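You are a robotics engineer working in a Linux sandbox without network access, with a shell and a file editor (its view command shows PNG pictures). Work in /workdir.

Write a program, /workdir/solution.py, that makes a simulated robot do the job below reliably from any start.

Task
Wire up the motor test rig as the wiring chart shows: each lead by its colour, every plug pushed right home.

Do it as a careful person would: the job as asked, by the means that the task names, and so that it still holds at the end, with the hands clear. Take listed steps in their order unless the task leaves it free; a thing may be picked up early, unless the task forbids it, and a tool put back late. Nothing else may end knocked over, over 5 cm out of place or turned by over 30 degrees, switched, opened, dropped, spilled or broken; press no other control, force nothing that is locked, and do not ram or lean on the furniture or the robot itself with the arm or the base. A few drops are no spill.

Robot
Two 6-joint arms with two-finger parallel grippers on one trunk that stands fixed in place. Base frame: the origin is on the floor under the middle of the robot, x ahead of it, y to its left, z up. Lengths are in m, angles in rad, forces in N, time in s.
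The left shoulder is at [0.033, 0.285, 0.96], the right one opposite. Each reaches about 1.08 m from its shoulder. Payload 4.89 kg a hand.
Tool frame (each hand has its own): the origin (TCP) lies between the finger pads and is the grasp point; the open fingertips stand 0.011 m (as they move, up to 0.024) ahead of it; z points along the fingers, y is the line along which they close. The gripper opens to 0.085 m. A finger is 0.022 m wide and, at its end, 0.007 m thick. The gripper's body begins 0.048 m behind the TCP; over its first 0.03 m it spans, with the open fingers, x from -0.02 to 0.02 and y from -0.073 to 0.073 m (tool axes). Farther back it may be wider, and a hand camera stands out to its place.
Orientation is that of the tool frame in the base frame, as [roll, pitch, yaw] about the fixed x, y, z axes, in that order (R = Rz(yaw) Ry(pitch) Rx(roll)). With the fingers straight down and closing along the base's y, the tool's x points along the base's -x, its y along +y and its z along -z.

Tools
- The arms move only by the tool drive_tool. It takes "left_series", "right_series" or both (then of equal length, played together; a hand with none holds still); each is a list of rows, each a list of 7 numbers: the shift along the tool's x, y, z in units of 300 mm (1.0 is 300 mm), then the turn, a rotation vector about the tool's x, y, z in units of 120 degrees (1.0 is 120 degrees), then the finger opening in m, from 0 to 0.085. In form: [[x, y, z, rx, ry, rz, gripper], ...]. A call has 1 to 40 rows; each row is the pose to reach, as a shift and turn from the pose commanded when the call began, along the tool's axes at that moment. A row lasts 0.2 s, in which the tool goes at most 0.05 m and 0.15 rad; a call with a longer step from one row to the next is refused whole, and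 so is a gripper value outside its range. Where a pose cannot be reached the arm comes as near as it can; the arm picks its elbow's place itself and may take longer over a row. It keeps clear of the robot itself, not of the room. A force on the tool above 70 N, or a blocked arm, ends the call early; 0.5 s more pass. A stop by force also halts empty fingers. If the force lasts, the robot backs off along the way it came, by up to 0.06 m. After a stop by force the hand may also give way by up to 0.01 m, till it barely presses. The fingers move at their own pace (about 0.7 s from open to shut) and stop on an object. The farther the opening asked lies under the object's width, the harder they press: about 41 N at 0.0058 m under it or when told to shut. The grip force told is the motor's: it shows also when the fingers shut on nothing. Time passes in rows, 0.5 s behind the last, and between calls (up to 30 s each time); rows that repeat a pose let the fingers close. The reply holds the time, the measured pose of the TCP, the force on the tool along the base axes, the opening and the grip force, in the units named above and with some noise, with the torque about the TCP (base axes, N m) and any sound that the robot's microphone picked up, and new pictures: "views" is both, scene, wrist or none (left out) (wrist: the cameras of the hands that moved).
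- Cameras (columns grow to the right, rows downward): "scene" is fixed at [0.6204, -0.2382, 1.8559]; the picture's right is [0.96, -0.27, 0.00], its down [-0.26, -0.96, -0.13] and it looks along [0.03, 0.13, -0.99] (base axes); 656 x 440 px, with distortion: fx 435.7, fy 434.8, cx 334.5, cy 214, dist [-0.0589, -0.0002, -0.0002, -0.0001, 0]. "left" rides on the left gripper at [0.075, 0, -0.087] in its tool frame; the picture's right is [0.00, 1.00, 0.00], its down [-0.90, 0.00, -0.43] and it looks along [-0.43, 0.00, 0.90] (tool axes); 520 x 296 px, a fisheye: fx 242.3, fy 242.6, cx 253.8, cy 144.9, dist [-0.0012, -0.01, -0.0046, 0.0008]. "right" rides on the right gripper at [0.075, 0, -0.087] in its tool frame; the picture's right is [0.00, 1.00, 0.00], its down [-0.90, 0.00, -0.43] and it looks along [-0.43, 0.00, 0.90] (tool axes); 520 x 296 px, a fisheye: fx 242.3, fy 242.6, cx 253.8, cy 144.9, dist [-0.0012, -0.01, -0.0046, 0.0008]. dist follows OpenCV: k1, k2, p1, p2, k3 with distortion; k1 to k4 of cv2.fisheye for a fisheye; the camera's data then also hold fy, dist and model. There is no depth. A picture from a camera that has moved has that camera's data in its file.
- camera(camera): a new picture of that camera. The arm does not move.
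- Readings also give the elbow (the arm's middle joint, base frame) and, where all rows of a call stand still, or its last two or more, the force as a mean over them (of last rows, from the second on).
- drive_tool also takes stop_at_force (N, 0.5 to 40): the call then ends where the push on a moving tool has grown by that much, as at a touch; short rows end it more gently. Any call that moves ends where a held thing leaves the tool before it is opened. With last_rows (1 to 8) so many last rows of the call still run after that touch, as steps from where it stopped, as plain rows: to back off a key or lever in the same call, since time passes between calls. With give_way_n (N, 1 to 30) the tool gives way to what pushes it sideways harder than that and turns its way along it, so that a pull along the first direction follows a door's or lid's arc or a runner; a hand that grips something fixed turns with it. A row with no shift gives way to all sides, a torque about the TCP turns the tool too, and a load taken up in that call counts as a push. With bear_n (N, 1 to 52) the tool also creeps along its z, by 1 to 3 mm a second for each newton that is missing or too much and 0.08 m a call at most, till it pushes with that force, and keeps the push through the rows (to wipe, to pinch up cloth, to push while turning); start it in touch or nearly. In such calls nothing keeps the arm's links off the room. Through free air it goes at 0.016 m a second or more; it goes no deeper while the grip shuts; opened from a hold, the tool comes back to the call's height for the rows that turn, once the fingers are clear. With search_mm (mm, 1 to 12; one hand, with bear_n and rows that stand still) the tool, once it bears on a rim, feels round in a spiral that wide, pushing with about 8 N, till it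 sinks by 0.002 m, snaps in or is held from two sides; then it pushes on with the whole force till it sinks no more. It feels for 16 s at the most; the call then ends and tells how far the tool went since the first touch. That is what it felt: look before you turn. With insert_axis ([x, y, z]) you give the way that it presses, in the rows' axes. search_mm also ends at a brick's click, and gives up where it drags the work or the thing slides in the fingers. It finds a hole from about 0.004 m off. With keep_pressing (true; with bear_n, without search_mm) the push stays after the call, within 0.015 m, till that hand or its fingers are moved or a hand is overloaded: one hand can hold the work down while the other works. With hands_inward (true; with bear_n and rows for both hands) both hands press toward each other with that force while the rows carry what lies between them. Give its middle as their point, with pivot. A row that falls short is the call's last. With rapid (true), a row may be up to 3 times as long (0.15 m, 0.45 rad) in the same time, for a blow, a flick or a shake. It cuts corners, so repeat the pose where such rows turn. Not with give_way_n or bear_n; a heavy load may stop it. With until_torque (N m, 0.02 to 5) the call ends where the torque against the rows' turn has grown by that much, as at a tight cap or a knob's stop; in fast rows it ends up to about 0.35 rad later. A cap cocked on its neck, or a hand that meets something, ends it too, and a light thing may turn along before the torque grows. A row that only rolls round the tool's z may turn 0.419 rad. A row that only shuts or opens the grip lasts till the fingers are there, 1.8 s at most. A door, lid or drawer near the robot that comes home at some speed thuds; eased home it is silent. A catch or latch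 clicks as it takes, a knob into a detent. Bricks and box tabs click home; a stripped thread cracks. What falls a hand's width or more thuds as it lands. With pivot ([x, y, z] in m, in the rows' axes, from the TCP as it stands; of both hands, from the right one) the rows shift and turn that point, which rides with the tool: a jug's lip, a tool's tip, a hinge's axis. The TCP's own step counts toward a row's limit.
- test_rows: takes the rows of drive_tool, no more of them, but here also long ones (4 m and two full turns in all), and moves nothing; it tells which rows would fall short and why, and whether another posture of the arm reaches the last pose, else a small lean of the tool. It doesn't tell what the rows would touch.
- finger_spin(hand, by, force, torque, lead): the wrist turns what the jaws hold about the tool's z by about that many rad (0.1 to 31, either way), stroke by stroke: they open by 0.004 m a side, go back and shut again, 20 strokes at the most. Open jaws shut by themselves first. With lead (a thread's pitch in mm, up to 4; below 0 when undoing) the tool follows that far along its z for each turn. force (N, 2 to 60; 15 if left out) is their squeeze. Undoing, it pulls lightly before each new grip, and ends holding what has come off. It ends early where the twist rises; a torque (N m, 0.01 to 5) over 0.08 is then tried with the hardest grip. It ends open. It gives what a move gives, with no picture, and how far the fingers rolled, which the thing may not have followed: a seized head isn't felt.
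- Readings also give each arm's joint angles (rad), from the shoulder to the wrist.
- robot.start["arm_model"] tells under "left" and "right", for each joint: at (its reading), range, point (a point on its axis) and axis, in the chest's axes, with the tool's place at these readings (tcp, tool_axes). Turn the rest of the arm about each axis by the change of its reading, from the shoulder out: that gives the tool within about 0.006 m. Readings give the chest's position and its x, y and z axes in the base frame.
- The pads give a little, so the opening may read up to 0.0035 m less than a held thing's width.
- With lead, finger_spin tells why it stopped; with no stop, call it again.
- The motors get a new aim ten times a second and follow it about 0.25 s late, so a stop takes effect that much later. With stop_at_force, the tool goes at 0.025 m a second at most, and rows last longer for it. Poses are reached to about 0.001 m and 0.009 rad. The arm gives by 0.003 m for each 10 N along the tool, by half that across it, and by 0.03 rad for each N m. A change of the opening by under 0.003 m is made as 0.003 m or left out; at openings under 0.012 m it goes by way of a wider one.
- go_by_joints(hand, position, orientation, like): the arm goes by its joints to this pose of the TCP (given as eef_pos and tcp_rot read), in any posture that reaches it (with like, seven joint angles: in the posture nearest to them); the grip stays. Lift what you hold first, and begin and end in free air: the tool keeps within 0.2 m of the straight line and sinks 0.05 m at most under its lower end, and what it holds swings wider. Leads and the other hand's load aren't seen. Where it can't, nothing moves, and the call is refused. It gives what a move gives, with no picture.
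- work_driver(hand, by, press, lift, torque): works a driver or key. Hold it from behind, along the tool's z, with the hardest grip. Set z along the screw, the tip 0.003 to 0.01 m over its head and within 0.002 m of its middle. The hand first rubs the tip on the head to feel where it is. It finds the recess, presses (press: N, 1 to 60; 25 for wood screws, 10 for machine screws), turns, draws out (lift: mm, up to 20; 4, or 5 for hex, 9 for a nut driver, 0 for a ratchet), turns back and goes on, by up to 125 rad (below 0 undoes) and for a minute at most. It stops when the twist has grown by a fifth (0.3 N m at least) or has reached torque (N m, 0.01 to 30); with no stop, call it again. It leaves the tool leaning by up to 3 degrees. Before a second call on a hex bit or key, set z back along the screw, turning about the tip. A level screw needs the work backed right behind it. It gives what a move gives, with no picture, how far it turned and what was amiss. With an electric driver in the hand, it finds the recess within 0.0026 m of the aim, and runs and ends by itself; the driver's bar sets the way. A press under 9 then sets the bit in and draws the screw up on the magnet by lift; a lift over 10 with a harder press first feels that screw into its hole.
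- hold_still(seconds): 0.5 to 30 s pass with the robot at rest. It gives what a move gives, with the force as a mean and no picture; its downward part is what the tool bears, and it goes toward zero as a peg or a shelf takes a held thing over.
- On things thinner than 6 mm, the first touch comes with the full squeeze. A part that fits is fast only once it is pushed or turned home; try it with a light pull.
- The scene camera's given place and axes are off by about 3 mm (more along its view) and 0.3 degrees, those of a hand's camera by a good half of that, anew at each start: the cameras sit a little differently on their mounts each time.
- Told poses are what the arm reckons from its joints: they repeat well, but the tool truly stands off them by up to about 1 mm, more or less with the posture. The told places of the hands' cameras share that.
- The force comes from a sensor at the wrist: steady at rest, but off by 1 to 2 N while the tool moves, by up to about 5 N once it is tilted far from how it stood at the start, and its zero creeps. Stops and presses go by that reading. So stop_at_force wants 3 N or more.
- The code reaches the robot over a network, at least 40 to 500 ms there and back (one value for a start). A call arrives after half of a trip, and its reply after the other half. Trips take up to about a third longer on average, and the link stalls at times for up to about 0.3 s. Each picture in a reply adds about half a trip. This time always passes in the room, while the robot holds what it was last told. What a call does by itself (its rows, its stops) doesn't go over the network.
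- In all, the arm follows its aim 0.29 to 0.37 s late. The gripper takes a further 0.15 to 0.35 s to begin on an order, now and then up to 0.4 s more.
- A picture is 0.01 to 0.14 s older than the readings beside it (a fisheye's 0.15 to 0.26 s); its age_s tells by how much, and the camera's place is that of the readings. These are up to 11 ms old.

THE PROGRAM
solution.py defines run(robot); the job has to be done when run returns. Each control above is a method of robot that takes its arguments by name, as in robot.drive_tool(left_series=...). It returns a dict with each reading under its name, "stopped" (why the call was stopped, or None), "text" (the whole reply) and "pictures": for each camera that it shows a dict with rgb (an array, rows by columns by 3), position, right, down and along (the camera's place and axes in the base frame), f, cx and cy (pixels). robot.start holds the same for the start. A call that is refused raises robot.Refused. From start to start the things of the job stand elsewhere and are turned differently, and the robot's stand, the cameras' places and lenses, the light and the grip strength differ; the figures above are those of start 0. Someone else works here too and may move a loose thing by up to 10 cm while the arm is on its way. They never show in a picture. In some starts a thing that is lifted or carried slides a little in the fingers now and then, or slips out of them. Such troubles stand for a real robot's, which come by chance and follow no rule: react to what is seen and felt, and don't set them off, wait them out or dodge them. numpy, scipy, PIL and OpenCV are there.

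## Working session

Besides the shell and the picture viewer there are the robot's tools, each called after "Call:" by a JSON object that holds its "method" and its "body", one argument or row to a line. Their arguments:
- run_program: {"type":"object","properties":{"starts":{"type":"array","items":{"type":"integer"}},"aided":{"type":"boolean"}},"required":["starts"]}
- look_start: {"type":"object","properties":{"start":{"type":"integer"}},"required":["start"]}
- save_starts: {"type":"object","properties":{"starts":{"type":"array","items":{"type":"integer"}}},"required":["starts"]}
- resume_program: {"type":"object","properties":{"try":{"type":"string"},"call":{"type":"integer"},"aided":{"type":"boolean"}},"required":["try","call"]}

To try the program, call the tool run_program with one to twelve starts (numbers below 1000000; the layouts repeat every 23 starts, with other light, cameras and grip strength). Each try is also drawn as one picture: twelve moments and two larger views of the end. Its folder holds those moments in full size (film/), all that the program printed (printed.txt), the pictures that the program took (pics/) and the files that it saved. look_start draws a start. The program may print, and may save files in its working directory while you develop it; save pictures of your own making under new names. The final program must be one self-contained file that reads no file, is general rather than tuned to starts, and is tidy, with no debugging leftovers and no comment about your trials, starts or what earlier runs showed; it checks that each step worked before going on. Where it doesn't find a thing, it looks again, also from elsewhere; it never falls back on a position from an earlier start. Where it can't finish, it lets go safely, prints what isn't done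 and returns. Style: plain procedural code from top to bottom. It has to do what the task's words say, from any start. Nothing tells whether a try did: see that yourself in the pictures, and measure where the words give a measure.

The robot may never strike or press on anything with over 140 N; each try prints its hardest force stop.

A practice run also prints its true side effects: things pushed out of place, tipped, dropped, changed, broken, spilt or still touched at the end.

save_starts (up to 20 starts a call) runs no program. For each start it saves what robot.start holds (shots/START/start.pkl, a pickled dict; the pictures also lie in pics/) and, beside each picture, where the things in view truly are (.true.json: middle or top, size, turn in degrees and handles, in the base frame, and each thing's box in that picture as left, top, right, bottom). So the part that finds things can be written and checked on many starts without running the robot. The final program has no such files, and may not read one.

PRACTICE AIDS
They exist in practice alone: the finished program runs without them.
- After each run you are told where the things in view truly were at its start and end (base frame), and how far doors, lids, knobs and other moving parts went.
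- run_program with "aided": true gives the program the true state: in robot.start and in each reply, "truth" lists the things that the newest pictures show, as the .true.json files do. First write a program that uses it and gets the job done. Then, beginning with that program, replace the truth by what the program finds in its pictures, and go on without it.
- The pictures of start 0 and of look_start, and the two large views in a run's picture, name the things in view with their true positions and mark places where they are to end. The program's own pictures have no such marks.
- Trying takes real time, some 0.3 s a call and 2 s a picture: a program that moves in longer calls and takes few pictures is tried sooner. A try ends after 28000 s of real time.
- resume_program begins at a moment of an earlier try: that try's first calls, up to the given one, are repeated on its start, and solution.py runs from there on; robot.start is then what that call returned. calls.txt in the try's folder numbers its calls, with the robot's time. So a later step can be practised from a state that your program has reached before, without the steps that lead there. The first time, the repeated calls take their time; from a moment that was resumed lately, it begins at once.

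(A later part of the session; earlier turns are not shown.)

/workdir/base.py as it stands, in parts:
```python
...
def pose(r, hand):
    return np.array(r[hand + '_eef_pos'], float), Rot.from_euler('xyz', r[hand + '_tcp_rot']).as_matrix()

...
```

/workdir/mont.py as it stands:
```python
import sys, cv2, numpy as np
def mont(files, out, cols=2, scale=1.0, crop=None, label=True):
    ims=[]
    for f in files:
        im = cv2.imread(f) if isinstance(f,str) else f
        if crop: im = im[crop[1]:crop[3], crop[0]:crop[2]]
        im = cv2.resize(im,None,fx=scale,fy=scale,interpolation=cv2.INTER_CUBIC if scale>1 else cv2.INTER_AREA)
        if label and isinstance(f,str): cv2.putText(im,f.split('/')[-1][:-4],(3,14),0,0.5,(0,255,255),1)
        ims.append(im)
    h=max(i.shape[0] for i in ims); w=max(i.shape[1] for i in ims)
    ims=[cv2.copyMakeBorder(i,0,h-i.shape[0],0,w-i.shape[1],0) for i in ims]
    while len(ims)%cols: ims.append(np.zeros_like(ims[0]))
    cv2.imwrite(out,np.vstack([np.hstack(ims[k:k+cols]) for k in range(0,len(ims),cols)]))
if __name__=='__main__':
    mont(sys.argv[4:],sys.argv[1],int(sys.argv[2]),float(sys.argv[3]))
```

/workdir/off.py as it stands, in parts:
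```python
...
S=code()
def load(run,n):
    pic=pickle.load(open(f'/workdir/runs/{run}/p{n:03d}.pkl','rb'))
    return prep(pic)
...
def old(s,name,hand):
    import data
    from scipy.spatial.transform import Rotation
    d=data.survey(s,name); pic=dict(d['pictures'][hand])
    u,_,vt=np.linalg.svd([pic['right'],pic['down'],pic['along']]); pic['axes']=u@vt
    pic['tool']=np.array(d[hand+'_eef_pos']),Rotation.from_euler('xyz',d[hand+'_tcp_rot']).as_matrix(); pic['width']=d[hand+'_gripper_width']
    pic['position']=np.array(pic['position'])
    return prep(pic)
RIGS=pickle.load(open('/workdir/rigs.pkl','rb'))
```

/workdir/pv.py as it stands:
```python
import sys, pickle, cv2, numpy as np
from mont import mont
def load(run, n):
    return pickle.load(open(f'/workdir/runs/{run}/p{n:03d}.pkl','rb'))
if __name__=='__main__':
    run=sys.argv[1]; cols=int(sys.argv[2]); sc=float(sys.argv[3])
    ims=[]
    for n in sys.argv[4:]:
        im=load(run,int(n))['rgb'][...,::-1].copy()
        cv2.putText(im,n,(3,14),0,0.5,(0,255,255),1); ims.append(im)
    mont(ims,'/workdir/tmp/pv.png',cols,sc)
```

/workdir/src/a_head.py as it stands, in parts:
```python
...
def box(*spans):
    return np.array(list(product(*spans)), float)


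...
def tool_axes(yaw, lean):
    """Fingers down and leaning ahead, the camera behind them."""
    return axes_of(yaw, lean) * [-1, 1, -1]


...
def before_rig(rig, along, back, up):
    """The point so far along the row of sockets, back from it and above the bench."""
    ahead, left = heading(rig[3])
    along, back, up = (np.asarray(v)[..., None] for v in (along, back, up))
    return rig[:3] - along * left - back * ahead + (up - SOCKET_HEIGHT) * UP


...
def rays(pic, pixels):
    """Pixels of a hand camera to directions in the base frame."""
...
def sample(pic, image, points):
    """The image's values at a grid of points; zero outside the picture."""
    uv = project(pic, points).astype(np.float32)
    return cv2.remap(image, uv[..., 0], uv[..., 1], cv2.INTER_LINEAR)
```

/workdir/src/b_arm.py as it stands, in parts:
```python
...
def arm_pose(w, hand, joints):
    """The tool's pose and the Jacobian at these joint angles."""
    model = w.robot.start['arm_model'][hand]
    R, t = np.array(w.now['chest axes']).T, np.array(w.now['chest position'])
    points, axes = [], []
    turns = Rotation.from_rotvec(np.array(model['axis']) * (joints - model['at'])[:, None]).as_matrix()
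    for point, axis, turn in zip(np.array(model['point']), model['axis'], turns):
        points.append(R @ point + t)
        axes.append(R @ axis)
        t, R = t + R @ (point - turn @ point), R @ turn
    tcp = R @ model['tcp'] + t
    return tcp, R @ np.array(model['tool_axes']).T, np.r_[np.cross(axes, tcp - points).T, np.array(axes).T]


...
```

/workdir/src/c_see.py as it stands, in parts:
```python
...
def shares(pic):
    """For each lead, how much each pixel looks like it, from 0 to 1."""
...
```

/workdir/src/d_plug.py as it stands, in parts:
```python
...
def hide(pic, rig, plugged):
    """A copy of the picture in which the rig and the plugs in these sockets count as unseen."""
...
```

View /workdir/runs/009_start5/film.png

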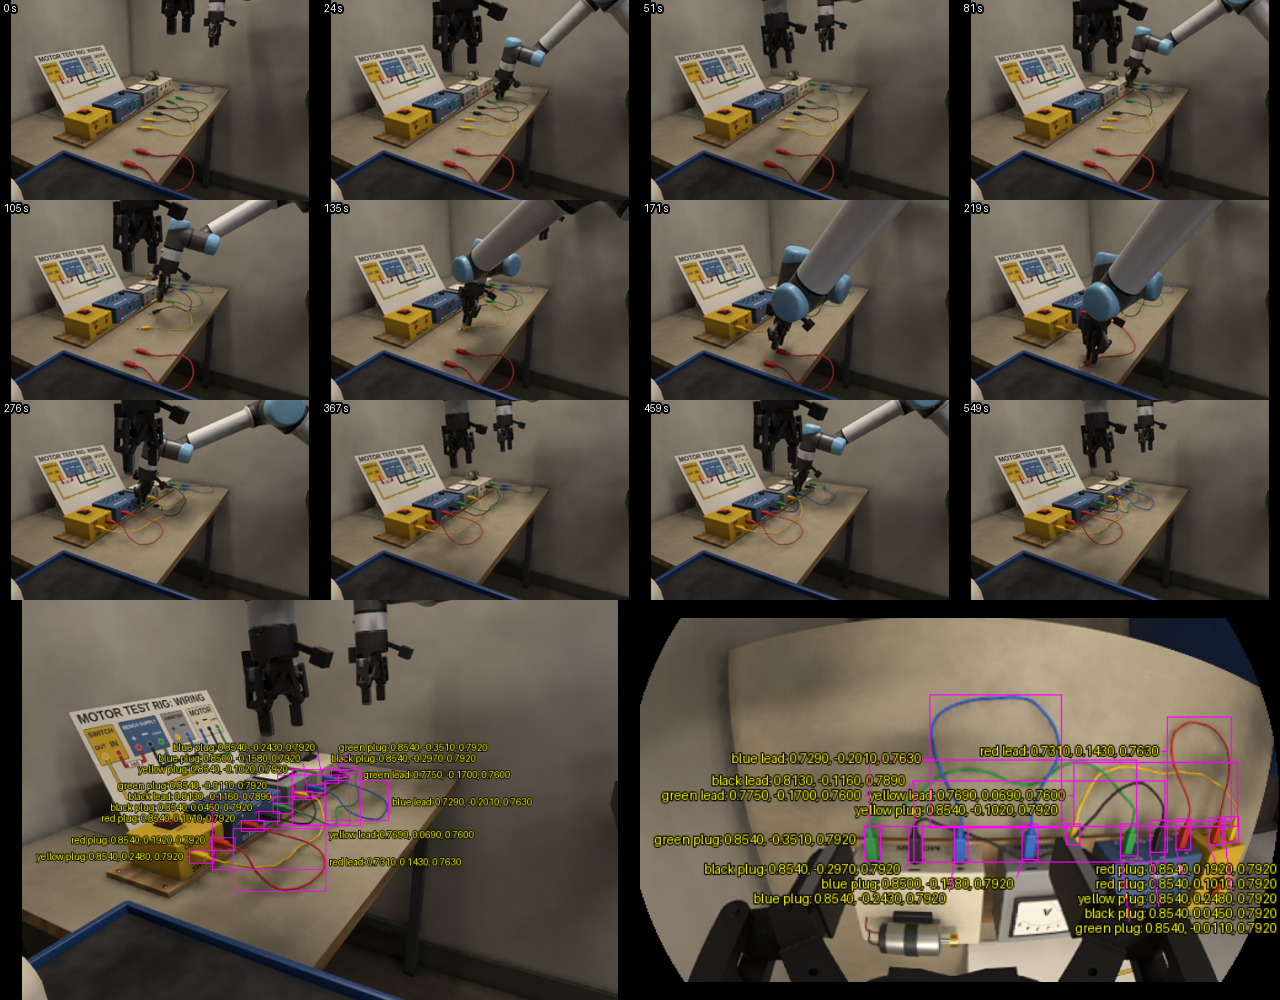

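```bash
cd /workdir && python3 pv.py 009_start5 3 1.0 49 51 53 55 59 60 61 65 70 71 73 81; grep -A12 'ROUND 10' runs/009_start5/log.txt | cut -c1-220; grep -A12 'ROUND 7' runs/009_start5/log.txt | cut -c1-220;
```

```text
ROUND 10 socket 6 missing set() {'blue': 2}
      c182 t371.1 r [ 0.802 -0.422  0.875] e[-3.2  9.9  7.1] r[-2. 18. -2.] F[ 0. -0. -0.] w0.0265 l [0.594 0.36  1.058] e[ 2.2 -8.3 -3.1] r[ -4. -16.  -1.] F[0. 1. 0.] w0.0853 stopped in row 9 (right hand): the arm was 
  p061 high r blue [ 0.813 -0.429  0.748  0.284  0.   ] ov 0.95 err [-0.6 -0.7  1.1  0.3  0. ]
way (0.25, np.float64(0.016)) 55
      c184 t373.1 r [ 0.806 -0.422  0.858] e[-14.3   4.6  74.5] r[-4. 21. -9.] F[ 1. -0.  0.] w0.0265 stopped in row 3 (right hand): the arm was blocked; the commanded pose is now the measured
      c185 t380.3 r [ 0.821 -0.42   0.777] e[-0.2  6.7  8.7] r[-4. -4.  6.] F[-1.  3. -2.] w0.0265 stopped in row 32 (right hand): the arm was blocked (forearm on something outside); the co
      c186 t381.9 r [ 0.821 -0.42   0.776] e[ 0.3  0.3 -0.8] r[0. 0. 0.] F[ 1.  0. -0.] w0.0265 
      c187 t383.8 r [ 0.821 -0.42   0.841] e[ 0.2  0.  -0.3] r[0. 0. 0.] F[-0.  0. -0.] w0.0265 
take missed
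      c188 t386.9 l [0.732 0.147 1.01 ] e[ 0.2 -0.9 -0.6] r[1. 1. 0.] F[ 0. -0.  0.] w0.0853 r [ 0.731 -0.253  1.011] e[ 0.4 -0.8 -0. ] r[ 1.  1. -2.] F[-1.  0.  0.] w0.0853 
ROUND 11 socket 6 missing set() {'blue': 2}
      c191 t390.8 r [ 0.803 -0.423  0.875] e[-2.5  9.2  6.6] r[-2. 18. -9.] F[ 0. -0. -0.] w0.0259 l [0.597 0.36  1.058] e[ 5.6 -7.6 -2.5] r[-4. -2. -1.] F[-0. -0. -0.] w0.0853 stopped in row 9 (right hand): the arm was 
  p064 high r blue [ 0.813 -0.429  0.748  0.291  0.   ] ov 0.95 err [-0.6 -0.5  1.2 -0.4  0. ]
ROUND 7 socket 3 missing set() {'blue': 2, 'black': 1}
take blocked
tug left 0.0 [ 0.713 -0.058  0.748  0.821  0.   ] [ 0.644 -0.098  0.748]
      c144 t287.3 l [ 0.716 -0.012  0.901] e[ 4.4 48.  35.1] r[ -19.    9. -198.] F[ 0. -0. -0.] w0.0259 r [ 0.601 -0.434  1.051] e[10.1 38.3 -9.7] r[  9. -10.  14.] F[-0. -0.  0.] w0.0853 stopped in row 9 (right hand): 
      c145 t289.8 l [ 0.712 -0.059  0.782] e[-0.   0.3  0.5] r[ 2.  3. -0.] F[0. 0. 1.] w0.0259 
      c146 t292.5 l [ 0.712 -0.059  0.766] e[ 0.4  0.7 -0.1] r[ 1.  1. -0.] F[-1. -0.  0.] w0.0259 
      c147 t294.5 l [ 0.712 -0.059  0.766] e[ 0.4  0.6 -0. ] r[ 1.  1. -0.] F[-1. -0.  0.] w0.0024 
cord 0.0024
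      c148 t299.4 l [ 0.643 -0.099  0.77 ] e[ 0.5  0.2 -0.2] r[ 1.  1. -0.] F[ 1.  0. -0.] w0.0024 
      c149 t301.5 l [ 0.643 -0.099  0.77 ] e[ 0.5  0.2 -0.2] r[ 1.  1. -0.] F[-0.  0. -0.] w0.0257 
      c150 t303.3 l [ 0.642 -0.099  0.841] e[-0.1  0.4 -0. ] r[ 0. -3. -0.] F[-1. -0.  0.] w0.0257 
      c151 t306.8 l [0.731 0.148 1.011] e[-0.5  0.5  0.1] r[-1. -6. -1.] F[-0. -0. -1.] w0.0853 r [ 0.731 -0.252  1.011] e[ 0.4  0.1 -0. ] r[ 2. -2.  2.] F[ 0. -0.  0.] w0.0853 
ROUND 8 socket 3 missing set() {'blue': 2, 'black': 1}
```

View /workdir/tmp/pv.png

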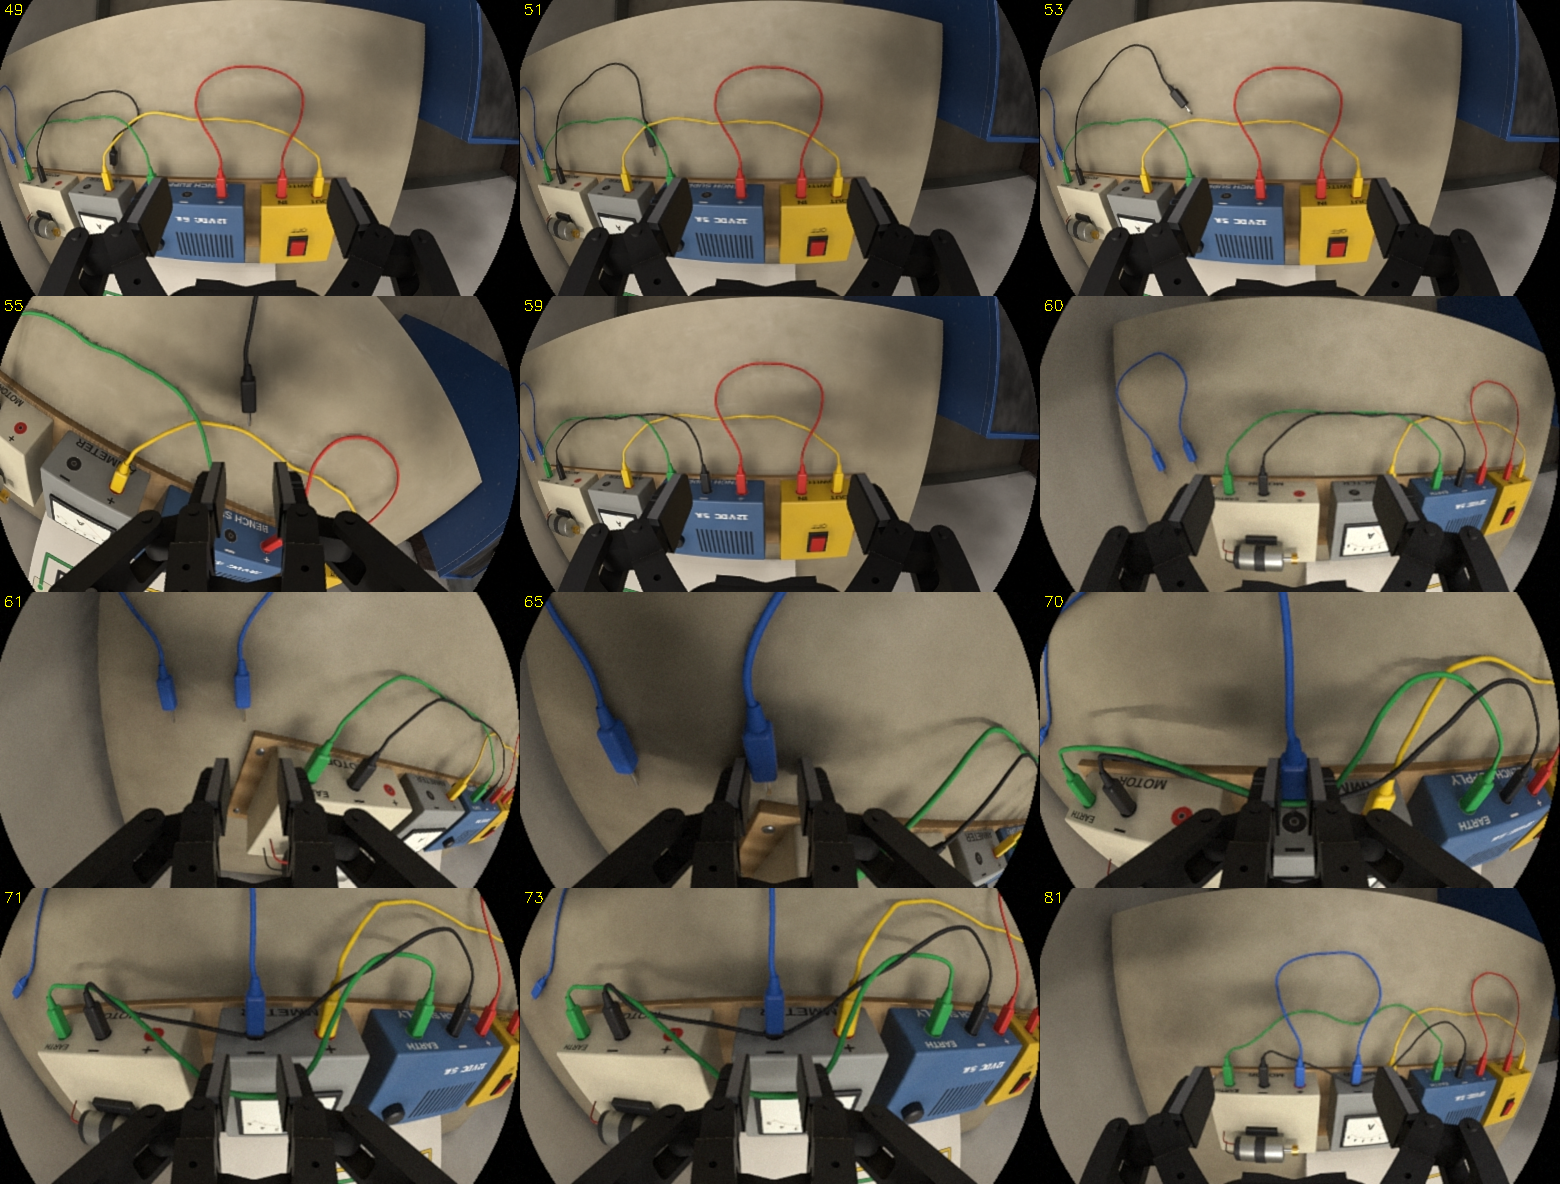

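```bash
cd /workdir && grep -n 'blocked' runs/009_start5/log.txt | cut -c1-260; sed -n '144p;182p;184,185p' runs/009_start5/calls.txt | cut -c1-600; python3 - <<'EOF'
from off import *
import types
np.set_printoptions(precision=3,suppress=True,linewidth=200)
st=pickle.load(open('shots/5/start.pkl','rb'))
m=st['arm_model']['right']
for k,v in m.items(): print(k,np.array(v))
EOF
```

```text
78:      c69 t132.0 l [0.741 0.104 0.901] e[-4.9 10.3 32.7] r[ -61.   61. -208.] F[-1. -0. -0.] w0.0259 r [ 0.604 -0.446  1.051] e[13.2 26.4 -9.8] r[  7. -12.   2.] F[ 0.  0. -0.] w0.0853 stopped in row 8 (right hand): the arm was blocked (forearm on something
101:      c87 t168.1 l [0.669 0.247 0.866] e[-0.7  0.3 -2.5] r[ -3. -17. -10.] F[-1.  0.  0.] w0.0265 r [ 0.608 -0.445  1.054] e[16.8 26.8 -7. ] r[ 7. 10. 11.] F[0. 0. 0.] w0.0853 stopped in row 9 (right hand): the arm was blocked; the commanded pose is now th
125:      c106 t207.3 l [0.694 0.248 0.917] e[ 18.8 -56.8  49.4] r[-109.   58. -436.] F[-0. -0. -0.] w0.0265 r [ 0.605 -0.446  1.055] e[14.4 26.1 -5.9] r[ 4. 10.  5.] F[0. 0. 0.] w0.0853 stopped in row 9 (right hand): the arm was blocked; the commanded pose is
173:take blocked
175:      c144 t287.3 l [ 0.716 -0.012  0.901] e[ 4.4 48.  35.1] r[ -19.    9. -198.] F[ 0. -0. -0.] w0.0259 r [ 0.601 -0.434  1.051] e[10.1 38.3 -9.7] r[  9. -10.  14.] F[-0. -0.  0.] w0.0853 stopped in row 9 (right hand): the arm was blocked (forearm on some
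185:take blocked
187:      c154 t311.6 l [ 0.713 -0.018  0.902] e[ 5.5 55.  36.3] r[  1.  24. -52.] F[ 0. -0. -0.] w0.0259 r [ 0.606 -0.434  1.056] e[15.5 38.5 -5.3] r[6. 5. 6.] F[-0.  0.  0.] w0.0853 stopped in row 9 (right hand): the arm was blocked; the commanded pose is no
197:      c164 t335.2 l [ 0.706 -0.036  0.87 ] e[-0.4  3.4  1.8] r[ -6.  18. -13.] F[-1.  0. -0.] w0.0265 r [ 0.607 -0.446  1.055] e[16.  26.3 -5.8] r[4. 9. 2.] F[ 0.  0. -0.] w0.0853 stopped in row 9 (right hand): the arm was blocked (forearm on something out
220:      c182 t371.1 r [ 0.802 -0.422  0.875] e[-3.2  9.9  7.1] r[-2. 18. -2.] F[ 0. -0. -0.] w0.0265 l [0.594 0.36  1.058] e[ 2.2 -8.3 -3.1] r[ -4. -16.  -1.] F[0. 1. 0.] w0.0853 stopped in row 9 (right hand): the arm was blocked (forearm on something outsid
223:      c184 t373.1 r [ 0.806 -0.422  0.858] e[-14.3   4.6  74.5] r[-4. 21. -9.] F[ 1. -0.  0.] w0.0265 stopped in row 3 (right hand): the arm was blocked; the commanded pose is now the measured
224:      c185 t380.3 r [ 0.821 -0.42   0.777] e[-0.2  6.7  8.7] r[-4. -4.  6.] F[-1.  3. -2.] w0.0265 stopped in row 32 (right hand): the arm was blocked (forearm on something outside); the co
230:      c191 t390.8 r [ 0.803 -0.423  0.875] e[-2.5  9.2  6.6] r[-2. 18. -9.] F[ 0. -0. -0.] w0.0259 l [0.597 0.36  1.058] e[ 5.6 -7.6 -2.5] r[-4. -2. -1.] F[-0. -0. -0.] w0.0853 stopped in row 9 (right hand): the arm was blocked (forearm on something outsid
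233:      c193 t392.9 r [ 0.808 -0.423  0.854] e[-16.    3.1  70.4] r[ -6.  20. -13.] F[ 0. -0.  0.] w0.0259 stopped in row 3 (right hand): the arm was blocked; the commanded pose is now the measured
235:      c195 t402.6 r [ 0.818 -0.409  0.77 ] e[13.  22.9  1.9] r[-0. -1. 11.] F[ 0. -0. -0.] w0.0259 stopped in row 3 (right hand): the arm was blocked (forearm on something outside); the com
246:      c204 t417.1 r [ 0.804 -0.416  0.861] e[-10.4  -0.3  76.7] r[-3. -1. -4.] F[ 0. -1.  0.] w0.0265 stopped in row 3 (right hand): the arm was blocked (forearm on something outside); the com
248:      c206 t426.8 r [ 0.8   -0.415  0.768] e[-3.4  5.4  0.3] r[-6. -3.  6.] F[ 3. -1.  0.] w0.0265 stopped in row 5 (right hand): the arm was blocked; the commanded pose is now the measured
253:      c209 t431.3 r [ 0.777 -0.416  0.77 ] e[  6.5   4.9 -85.6] r[-2.  0.  2.] F[ 1. -0. -0.] w0.0140 stopped in row 4 (right hand): the arm was blocked (forearm on something outside); the com
144 287.3 s drive_tool
182 371.1 s drive_tool
184 373.1 s drive_tool
185 380.3 s drive_tool
at [-0.099  0.178  0.     1.672  1.852  1.572 -0.1  ]
range [[-2.967  2.967]
 [-1.658  1.955]
 [ 0.     0.   ]
 [ 0.035  2.862]
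 [-1.152  4.765]
 [-2.967  2.967]
 [-3.054  3.054]]
point [[ 0.06  -0.42   0.   ]
 [ 0.074 -0.283  0.   ]
 [ 0.074 -0.283  0.   ]
 [ 0.136 -0.42   0.418]
 [ 0.511 -0.458  0.31 ]
 [ 0.523 -0.332  0.31 ]
 [ 0.623 -0.342  0.211]]
axis [[ 0.     0.     1.   ]
 [ 0.099  0.995  0.   ]
 [ 0.     0.     0.   ]
 [ 0.099  0.995  0.   ]
 [-0.099 -0.995  0.   ]
 [-0.995  0.099 -0.002]
 [ 0.002 -0.001 -1.   ]]
slides [False False False False False False False]
tcp [ 0.623 -0.342  0.069]
tool_axes [[-1.    -0.001 -0.002]
 [-0.001  1.    -0.001]
 [ 0.002 -0.001 -1.   ]]
```

```bash
cd /workdir && python3 mont.py tmp/a.png 2 1.0 shots/5/pics/000_scene.png shots/23/pics/000_scene.png shots/13/pics/000_scene.png shots/18/pics/000_scene.png; ls runs/009_start5/film
```

```text
00_0s.png
01_24s.png
02_51s.png
03_81s.png
04_105s.png
05_135s.png
06_171s.png
07_219s.png
08_276s.png
09_367s.png
10_459s.png
11_549s.png
```

View /workdir/tmp/a.png

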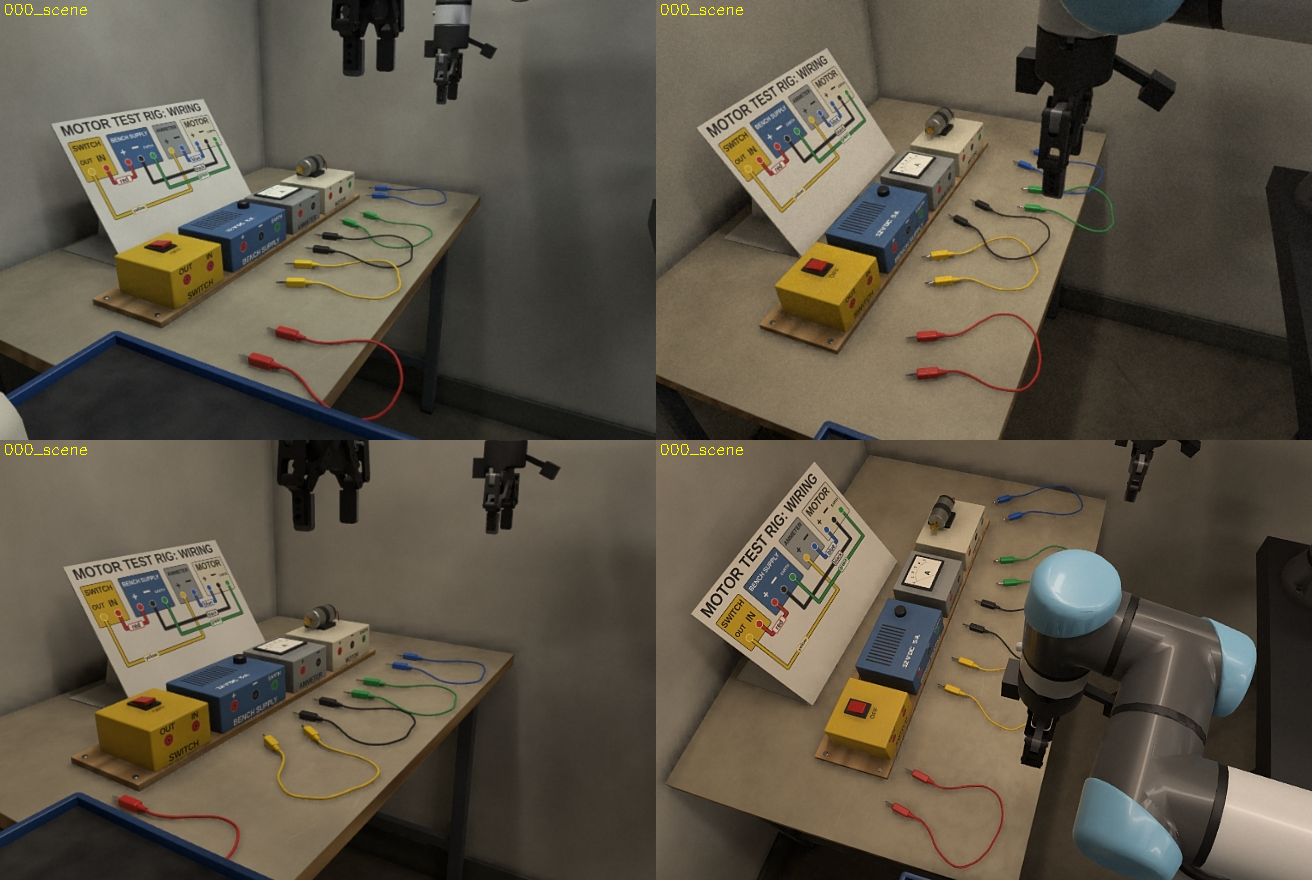

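```bash
cd /workdir && cat > t16.py <<'EOF'
from off import *
import types
from mont import mont
np.set_printoptions(precision=3,suppress=True,linewidth=200)
st=pickle.load(open('shots/5/start.pkl','rb'))
w=types.SimpleNamespace(robot=types.SimpleNamespace(start=st),now=st)
from scipy.spatial.transform import Rotation
def ik(hand,pose):
    model=st['arm_model'][hand]; joints=np.array(model['at']); low,high=np.array(model['range']).T
    for _ in range(80):
        p,R,J=S.arm_pose(w,hand,joints)
        e=np.r_[pose[0]-p,Rotation.from_matrix(pose[1]@R.T).as_rotvec()]
        if np.abs(e).max()<1e-3: break
        c=J.T@np.linalg.solve(J@J.T+1e-4*np.eye(6),e); joints=np.clip(joints+c*min(1,.3/np.abs(c).max()),low,high)
    R,t=np.eye(3),np.array(st['chest position']); P=[]
    turns=Rotation.from_rotvec(np.array(model['axis'])*(joints-model['at'])[:,None]).as_matrix()
    for point,turn in zip(np.array(model['point']),turns):
        P.append(R@point+t); t,R=t+R@(point-turn@point),R@turn
    return joints,np.array(P)
if __name__=='__main__':
  for p,yaw,lean in (((0.607,-0.446,1.055),0,0),((0.802,-0.422,0.875),.28,.25),((0.821,-0.42,0.777),.28,.25),((0.818,-0.409,0.77),.28,.25),((0.8,-0.415,0.768),.4,.25),((0.777,-0.416,0.77),.4,.25),((0.82,-0.465,0.768),-1.14,.1),((0.838,-0.351,.813),0,.25)):
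    j,P=ik('right',(np.array(p),S.tool_axes(yaw,lean))); print(p,yaw,P[3],P[4],P[5],j[3].round(2))
  ims=[]
  for s in range(1,24):
    pic=old(s,'top','right'); rig=RIGS[s]
    a,b=np.meshgrid(np.arange(0.6,1.0,0.002),np.arange(-0.05,0.35,0.002))
    g=S.before_rig(rig,a,b,0*a)
    im=S.sample(pic,pic['rgb'][...,::-1].copy(),g)
    prof=np.median(S.sample(pic,pic['log'].mean(2),g)[20:160],axis=0)
    k=np.argmin(np.convolve(prof,[-.25,-.25,0,0,1,0,0,-.25,-.25],'same')[60:170])+60
    print(s,round(rig[1],3),'edge s',a[0,k].round(3),'y',(rig[1]-a[0,k]).round(3))
    cv2.putText(im,f'{s} {rig[1]:.2f}',(3,14),0,0.5,(0,255,255),1); ims.append(im)
  mont(ims,'tmp/a.png',8)
EOF
python3 t16.py
```

```text
(0.607, -0.446, 1.055) 0 [ 0.108 -0.427  1.382] [ 0.474 -0.539  1.297] [ 0.511 -0.417  1.297] 1.68
(0.802, -0.422, 0.875) 0.28 [ 0.303 -0.468  1.305] [ 0.621 -0.541  1.088] [ 0.649 -0.417  1.088] 1.54
(0.821, -0.42, 0.777) 0.28 [ 0.36  -0.478  1.256] [ 0.641 -0.54   0.99 ] [ 0.668 -0.416  0.99 ] 1.51
(0.818, -0.409, 0.77) 0.28 [ 0.362 -0.474  1.254] [ 0.64  -0.531  0.983] [ 0.665 -0.406  0.983] 1.53
(0.8, -0.415, 0.768) 0.4 [ 0.353 -0.479  1.262] [ 0.621 -0.54   0.982] [ 0.649 -0.417  0.982] 1.58
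(0.777, -0.416, 0.77) 0.4 [ 0.34  -0.479  1.274] [ 0.597 -0.54   0.985] [ 0.626 -0.417  0.985] 1.66
(0.82, -0.465, 0.768) -1.14 [ 0.377 -0.481  1.236] [ 0.686 -0.546  1.003] [ 0.712 -0.422  1.003] 1.34
(0.838, -0.351, 0.813) 0 [ 0.36  -0.44   1.261] [ 0.67  -0.469  1.023] [ 0.682 -0.342  1.023] 1.44
1 0.246 edge s 0.832 y -0.586
2 0.247 edge s 0.832 y -0.585
3 0.246 edge s 0.83 y -0.584
4 0.247 edge s 0.83 y -0.583
5 0.245 edge s 0.83 y -0.585
6 0.247 edge s 0.83 y -0.583
7 0.247 edge s 0.834 y -0.587
8 0.2 edge s 0.83 y -0.63
9 0.249 edge s 0.832 y -0.583
10 0.25 edge s 0.828 y -0.578
11 0.246 edge s 0.828 y -0.582
12 0.248 edge s 0.83 y -0.582
13 0.198 edge s 0.834 y -0.636
14 0.198 edge s 0.826 y -0.628
15 0.197 edge s 0.828 y -0.631
16 0.196 edge s 0.834 y -0.638
17 0.248 edge s 0.83 y -0.582
18 0.198 edge s 0.83 y -0.632
19 0.198 edge s 0.832 y -0.634
20 0.249 edge s 0.828 y -0.579
21 0.246 edge s 0.832 y -0.586
22 0.197 edge s 0.83 y -0.633
23 0.147 edge s 0.83 y -0.683
```

View /workdir/tmp/a.png

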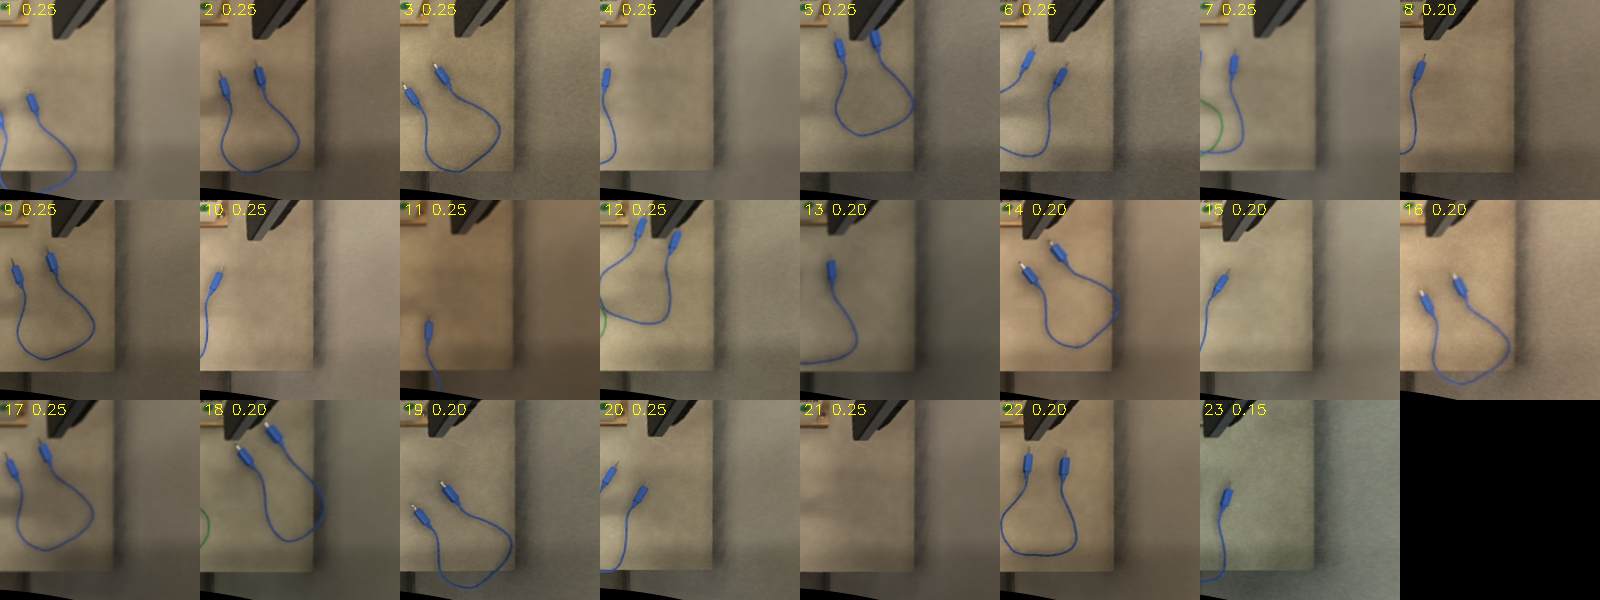

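```bash
cd /workdir && cat > t17.py <<'EOF'
from off import *
from mont import mont
np.set_printoptions(precision=3,suppress=True,linewidth=200)
def hull(pics,colour,rig):
    g=S.box(np.arange(-0.1,0.7,0.003),np.arange(0,0.28,0.003),np.arange(0,0.16,0.003))
    P=S.before_rig(rig,*g.T).reshape(267,-1,3)
    v=np.min([S.sample(p,S.shares(p)[colour]*p['clear'],P) for p in pics],axis=0).ravel()
    return g[v>0.4]
cols=dict(red=(0,0,255),green=(0,160,0),blue=(255,0,0),yellow=(0,200,200),black=(0,0,0))
ims=[]
for ns in ((59,60,61),(49,50,),(80,81)):
    pics=[load('009_start5',n) for n in ns]; rig=pics[0]['rig']
    pics=[S.hide(p,rig,[]) for p in pics]
    im=np.full((480,800,3),255,np.uint8)
    for c in cols:
        g=hull(pics[:2],c,rig)
        for a,b,u in g:
            im[int(b*1000),int((a+.1)*1000)-1:int((a+.1)*1000)+2]=cols[c]; im[int(470-u*1000),int((a+.1)*1000)-1:int((a+.1)*1000)+2]=cols[c]
    for u in (0,52,100): cv2.line(im,(0,470-u),(800,470-u),(200,200,200),1)
    ims.append(im)
mont(ims,'tmp/a.png',2)
# trolley
a=load('009_start5',49)
st=pickle.load(open('shots/5/start.pkl','rb')); sc=st['pictures']['scene']
def sray(u,v):
    K=np.array([[sc['f'],0,sc['cx']],[0,sc.get('fy',sc['f']),sc['cy']],[0,0,1]])
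    x,y=cv2.undistortPoints(np.array([[[u,v]]],float),K,np.array(sc.get('dist',[0]*5),float))[0,0]
    d=x*np.array(sc['right'])+y*np.array(sc['down'])+np.array(sc['along']); return d/np.linalg.norm(d)
d1=sray(118,333); d2=S.rays(a,np.array([441.,139.]))
t=np.linalg.lstsq(np.c_[d1,-d2],a['position']-sc['position'],rcond=None)[0]
print(sc['position']+t[0]*d1,a['position']+t[1]*d2)
EOF
python3 t17.py
```

```text
[0.772 0.449 0.842] [0.755 0.44  0.827]
```

View /workdir/tmp/a.png

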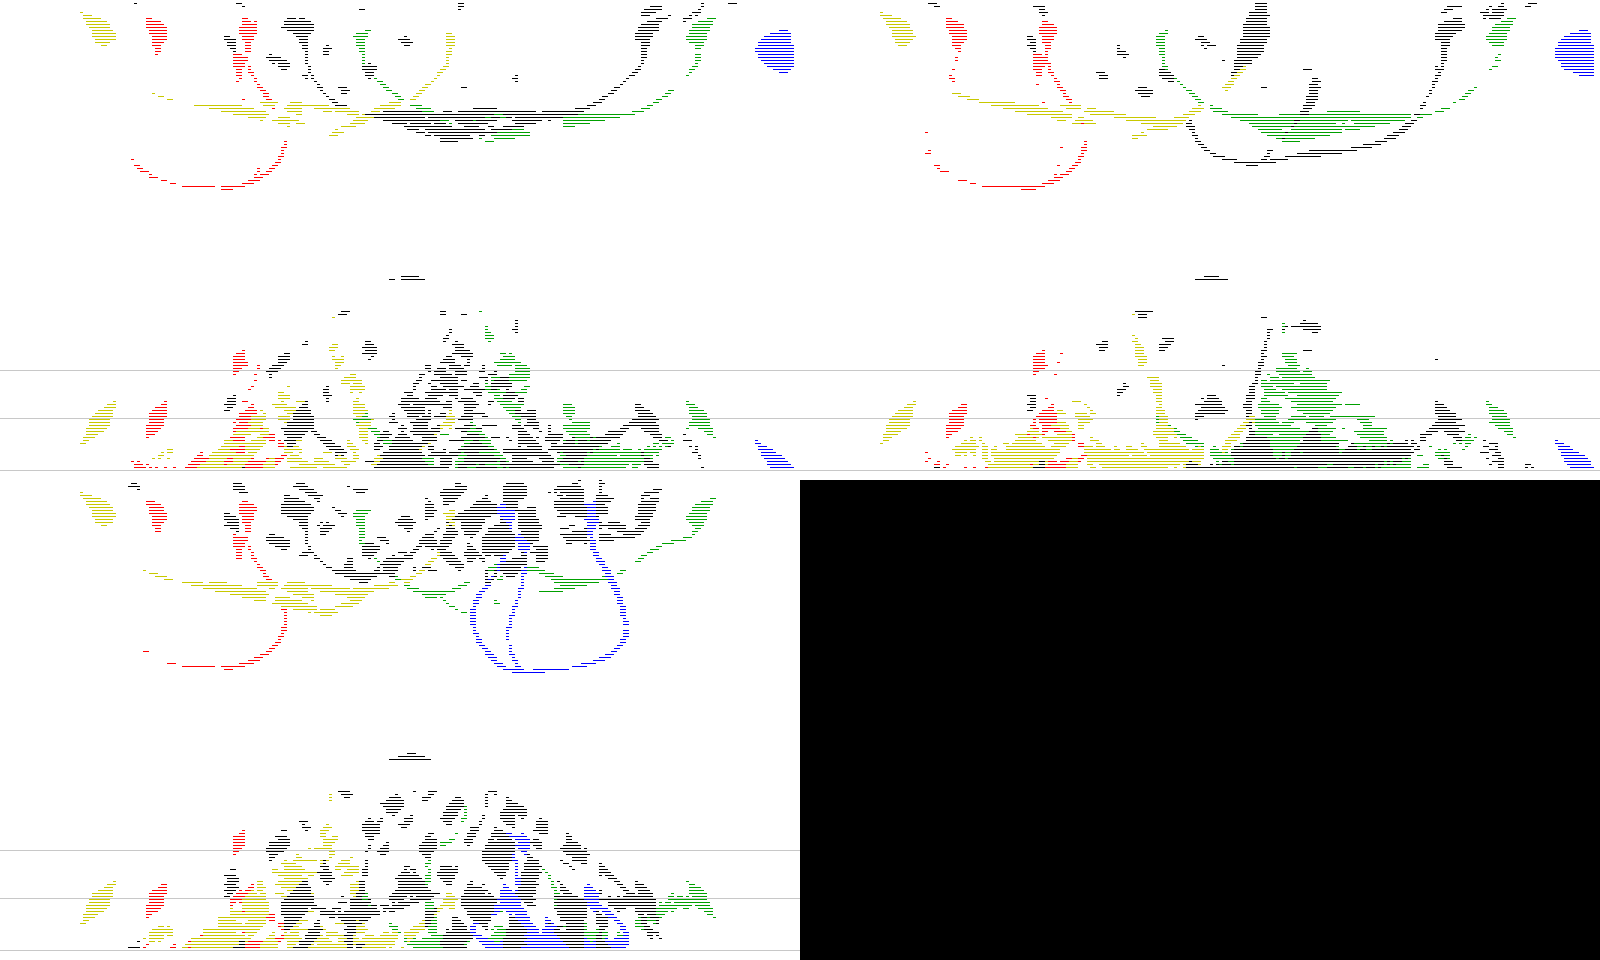

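```bash
cd /workdir && wc -l src/*.py && cat build.sh
```

```text
  132 src/a_head.py
  107 src/b_arm.py
  160 src/c_see.py
  166 src/d_plug.py
   55 src/e_plan.py
  346 src/f_job.py
   71 src/z_dev.py
 1037 total
#!/bin/bash
cd /workdir; if [ "$1" = final ]; then cat src/[a-y]_*.py > solution.py; else cat src/[a-z]_*.py > solution.py; fi; python3 -m py_compile solution.py
```

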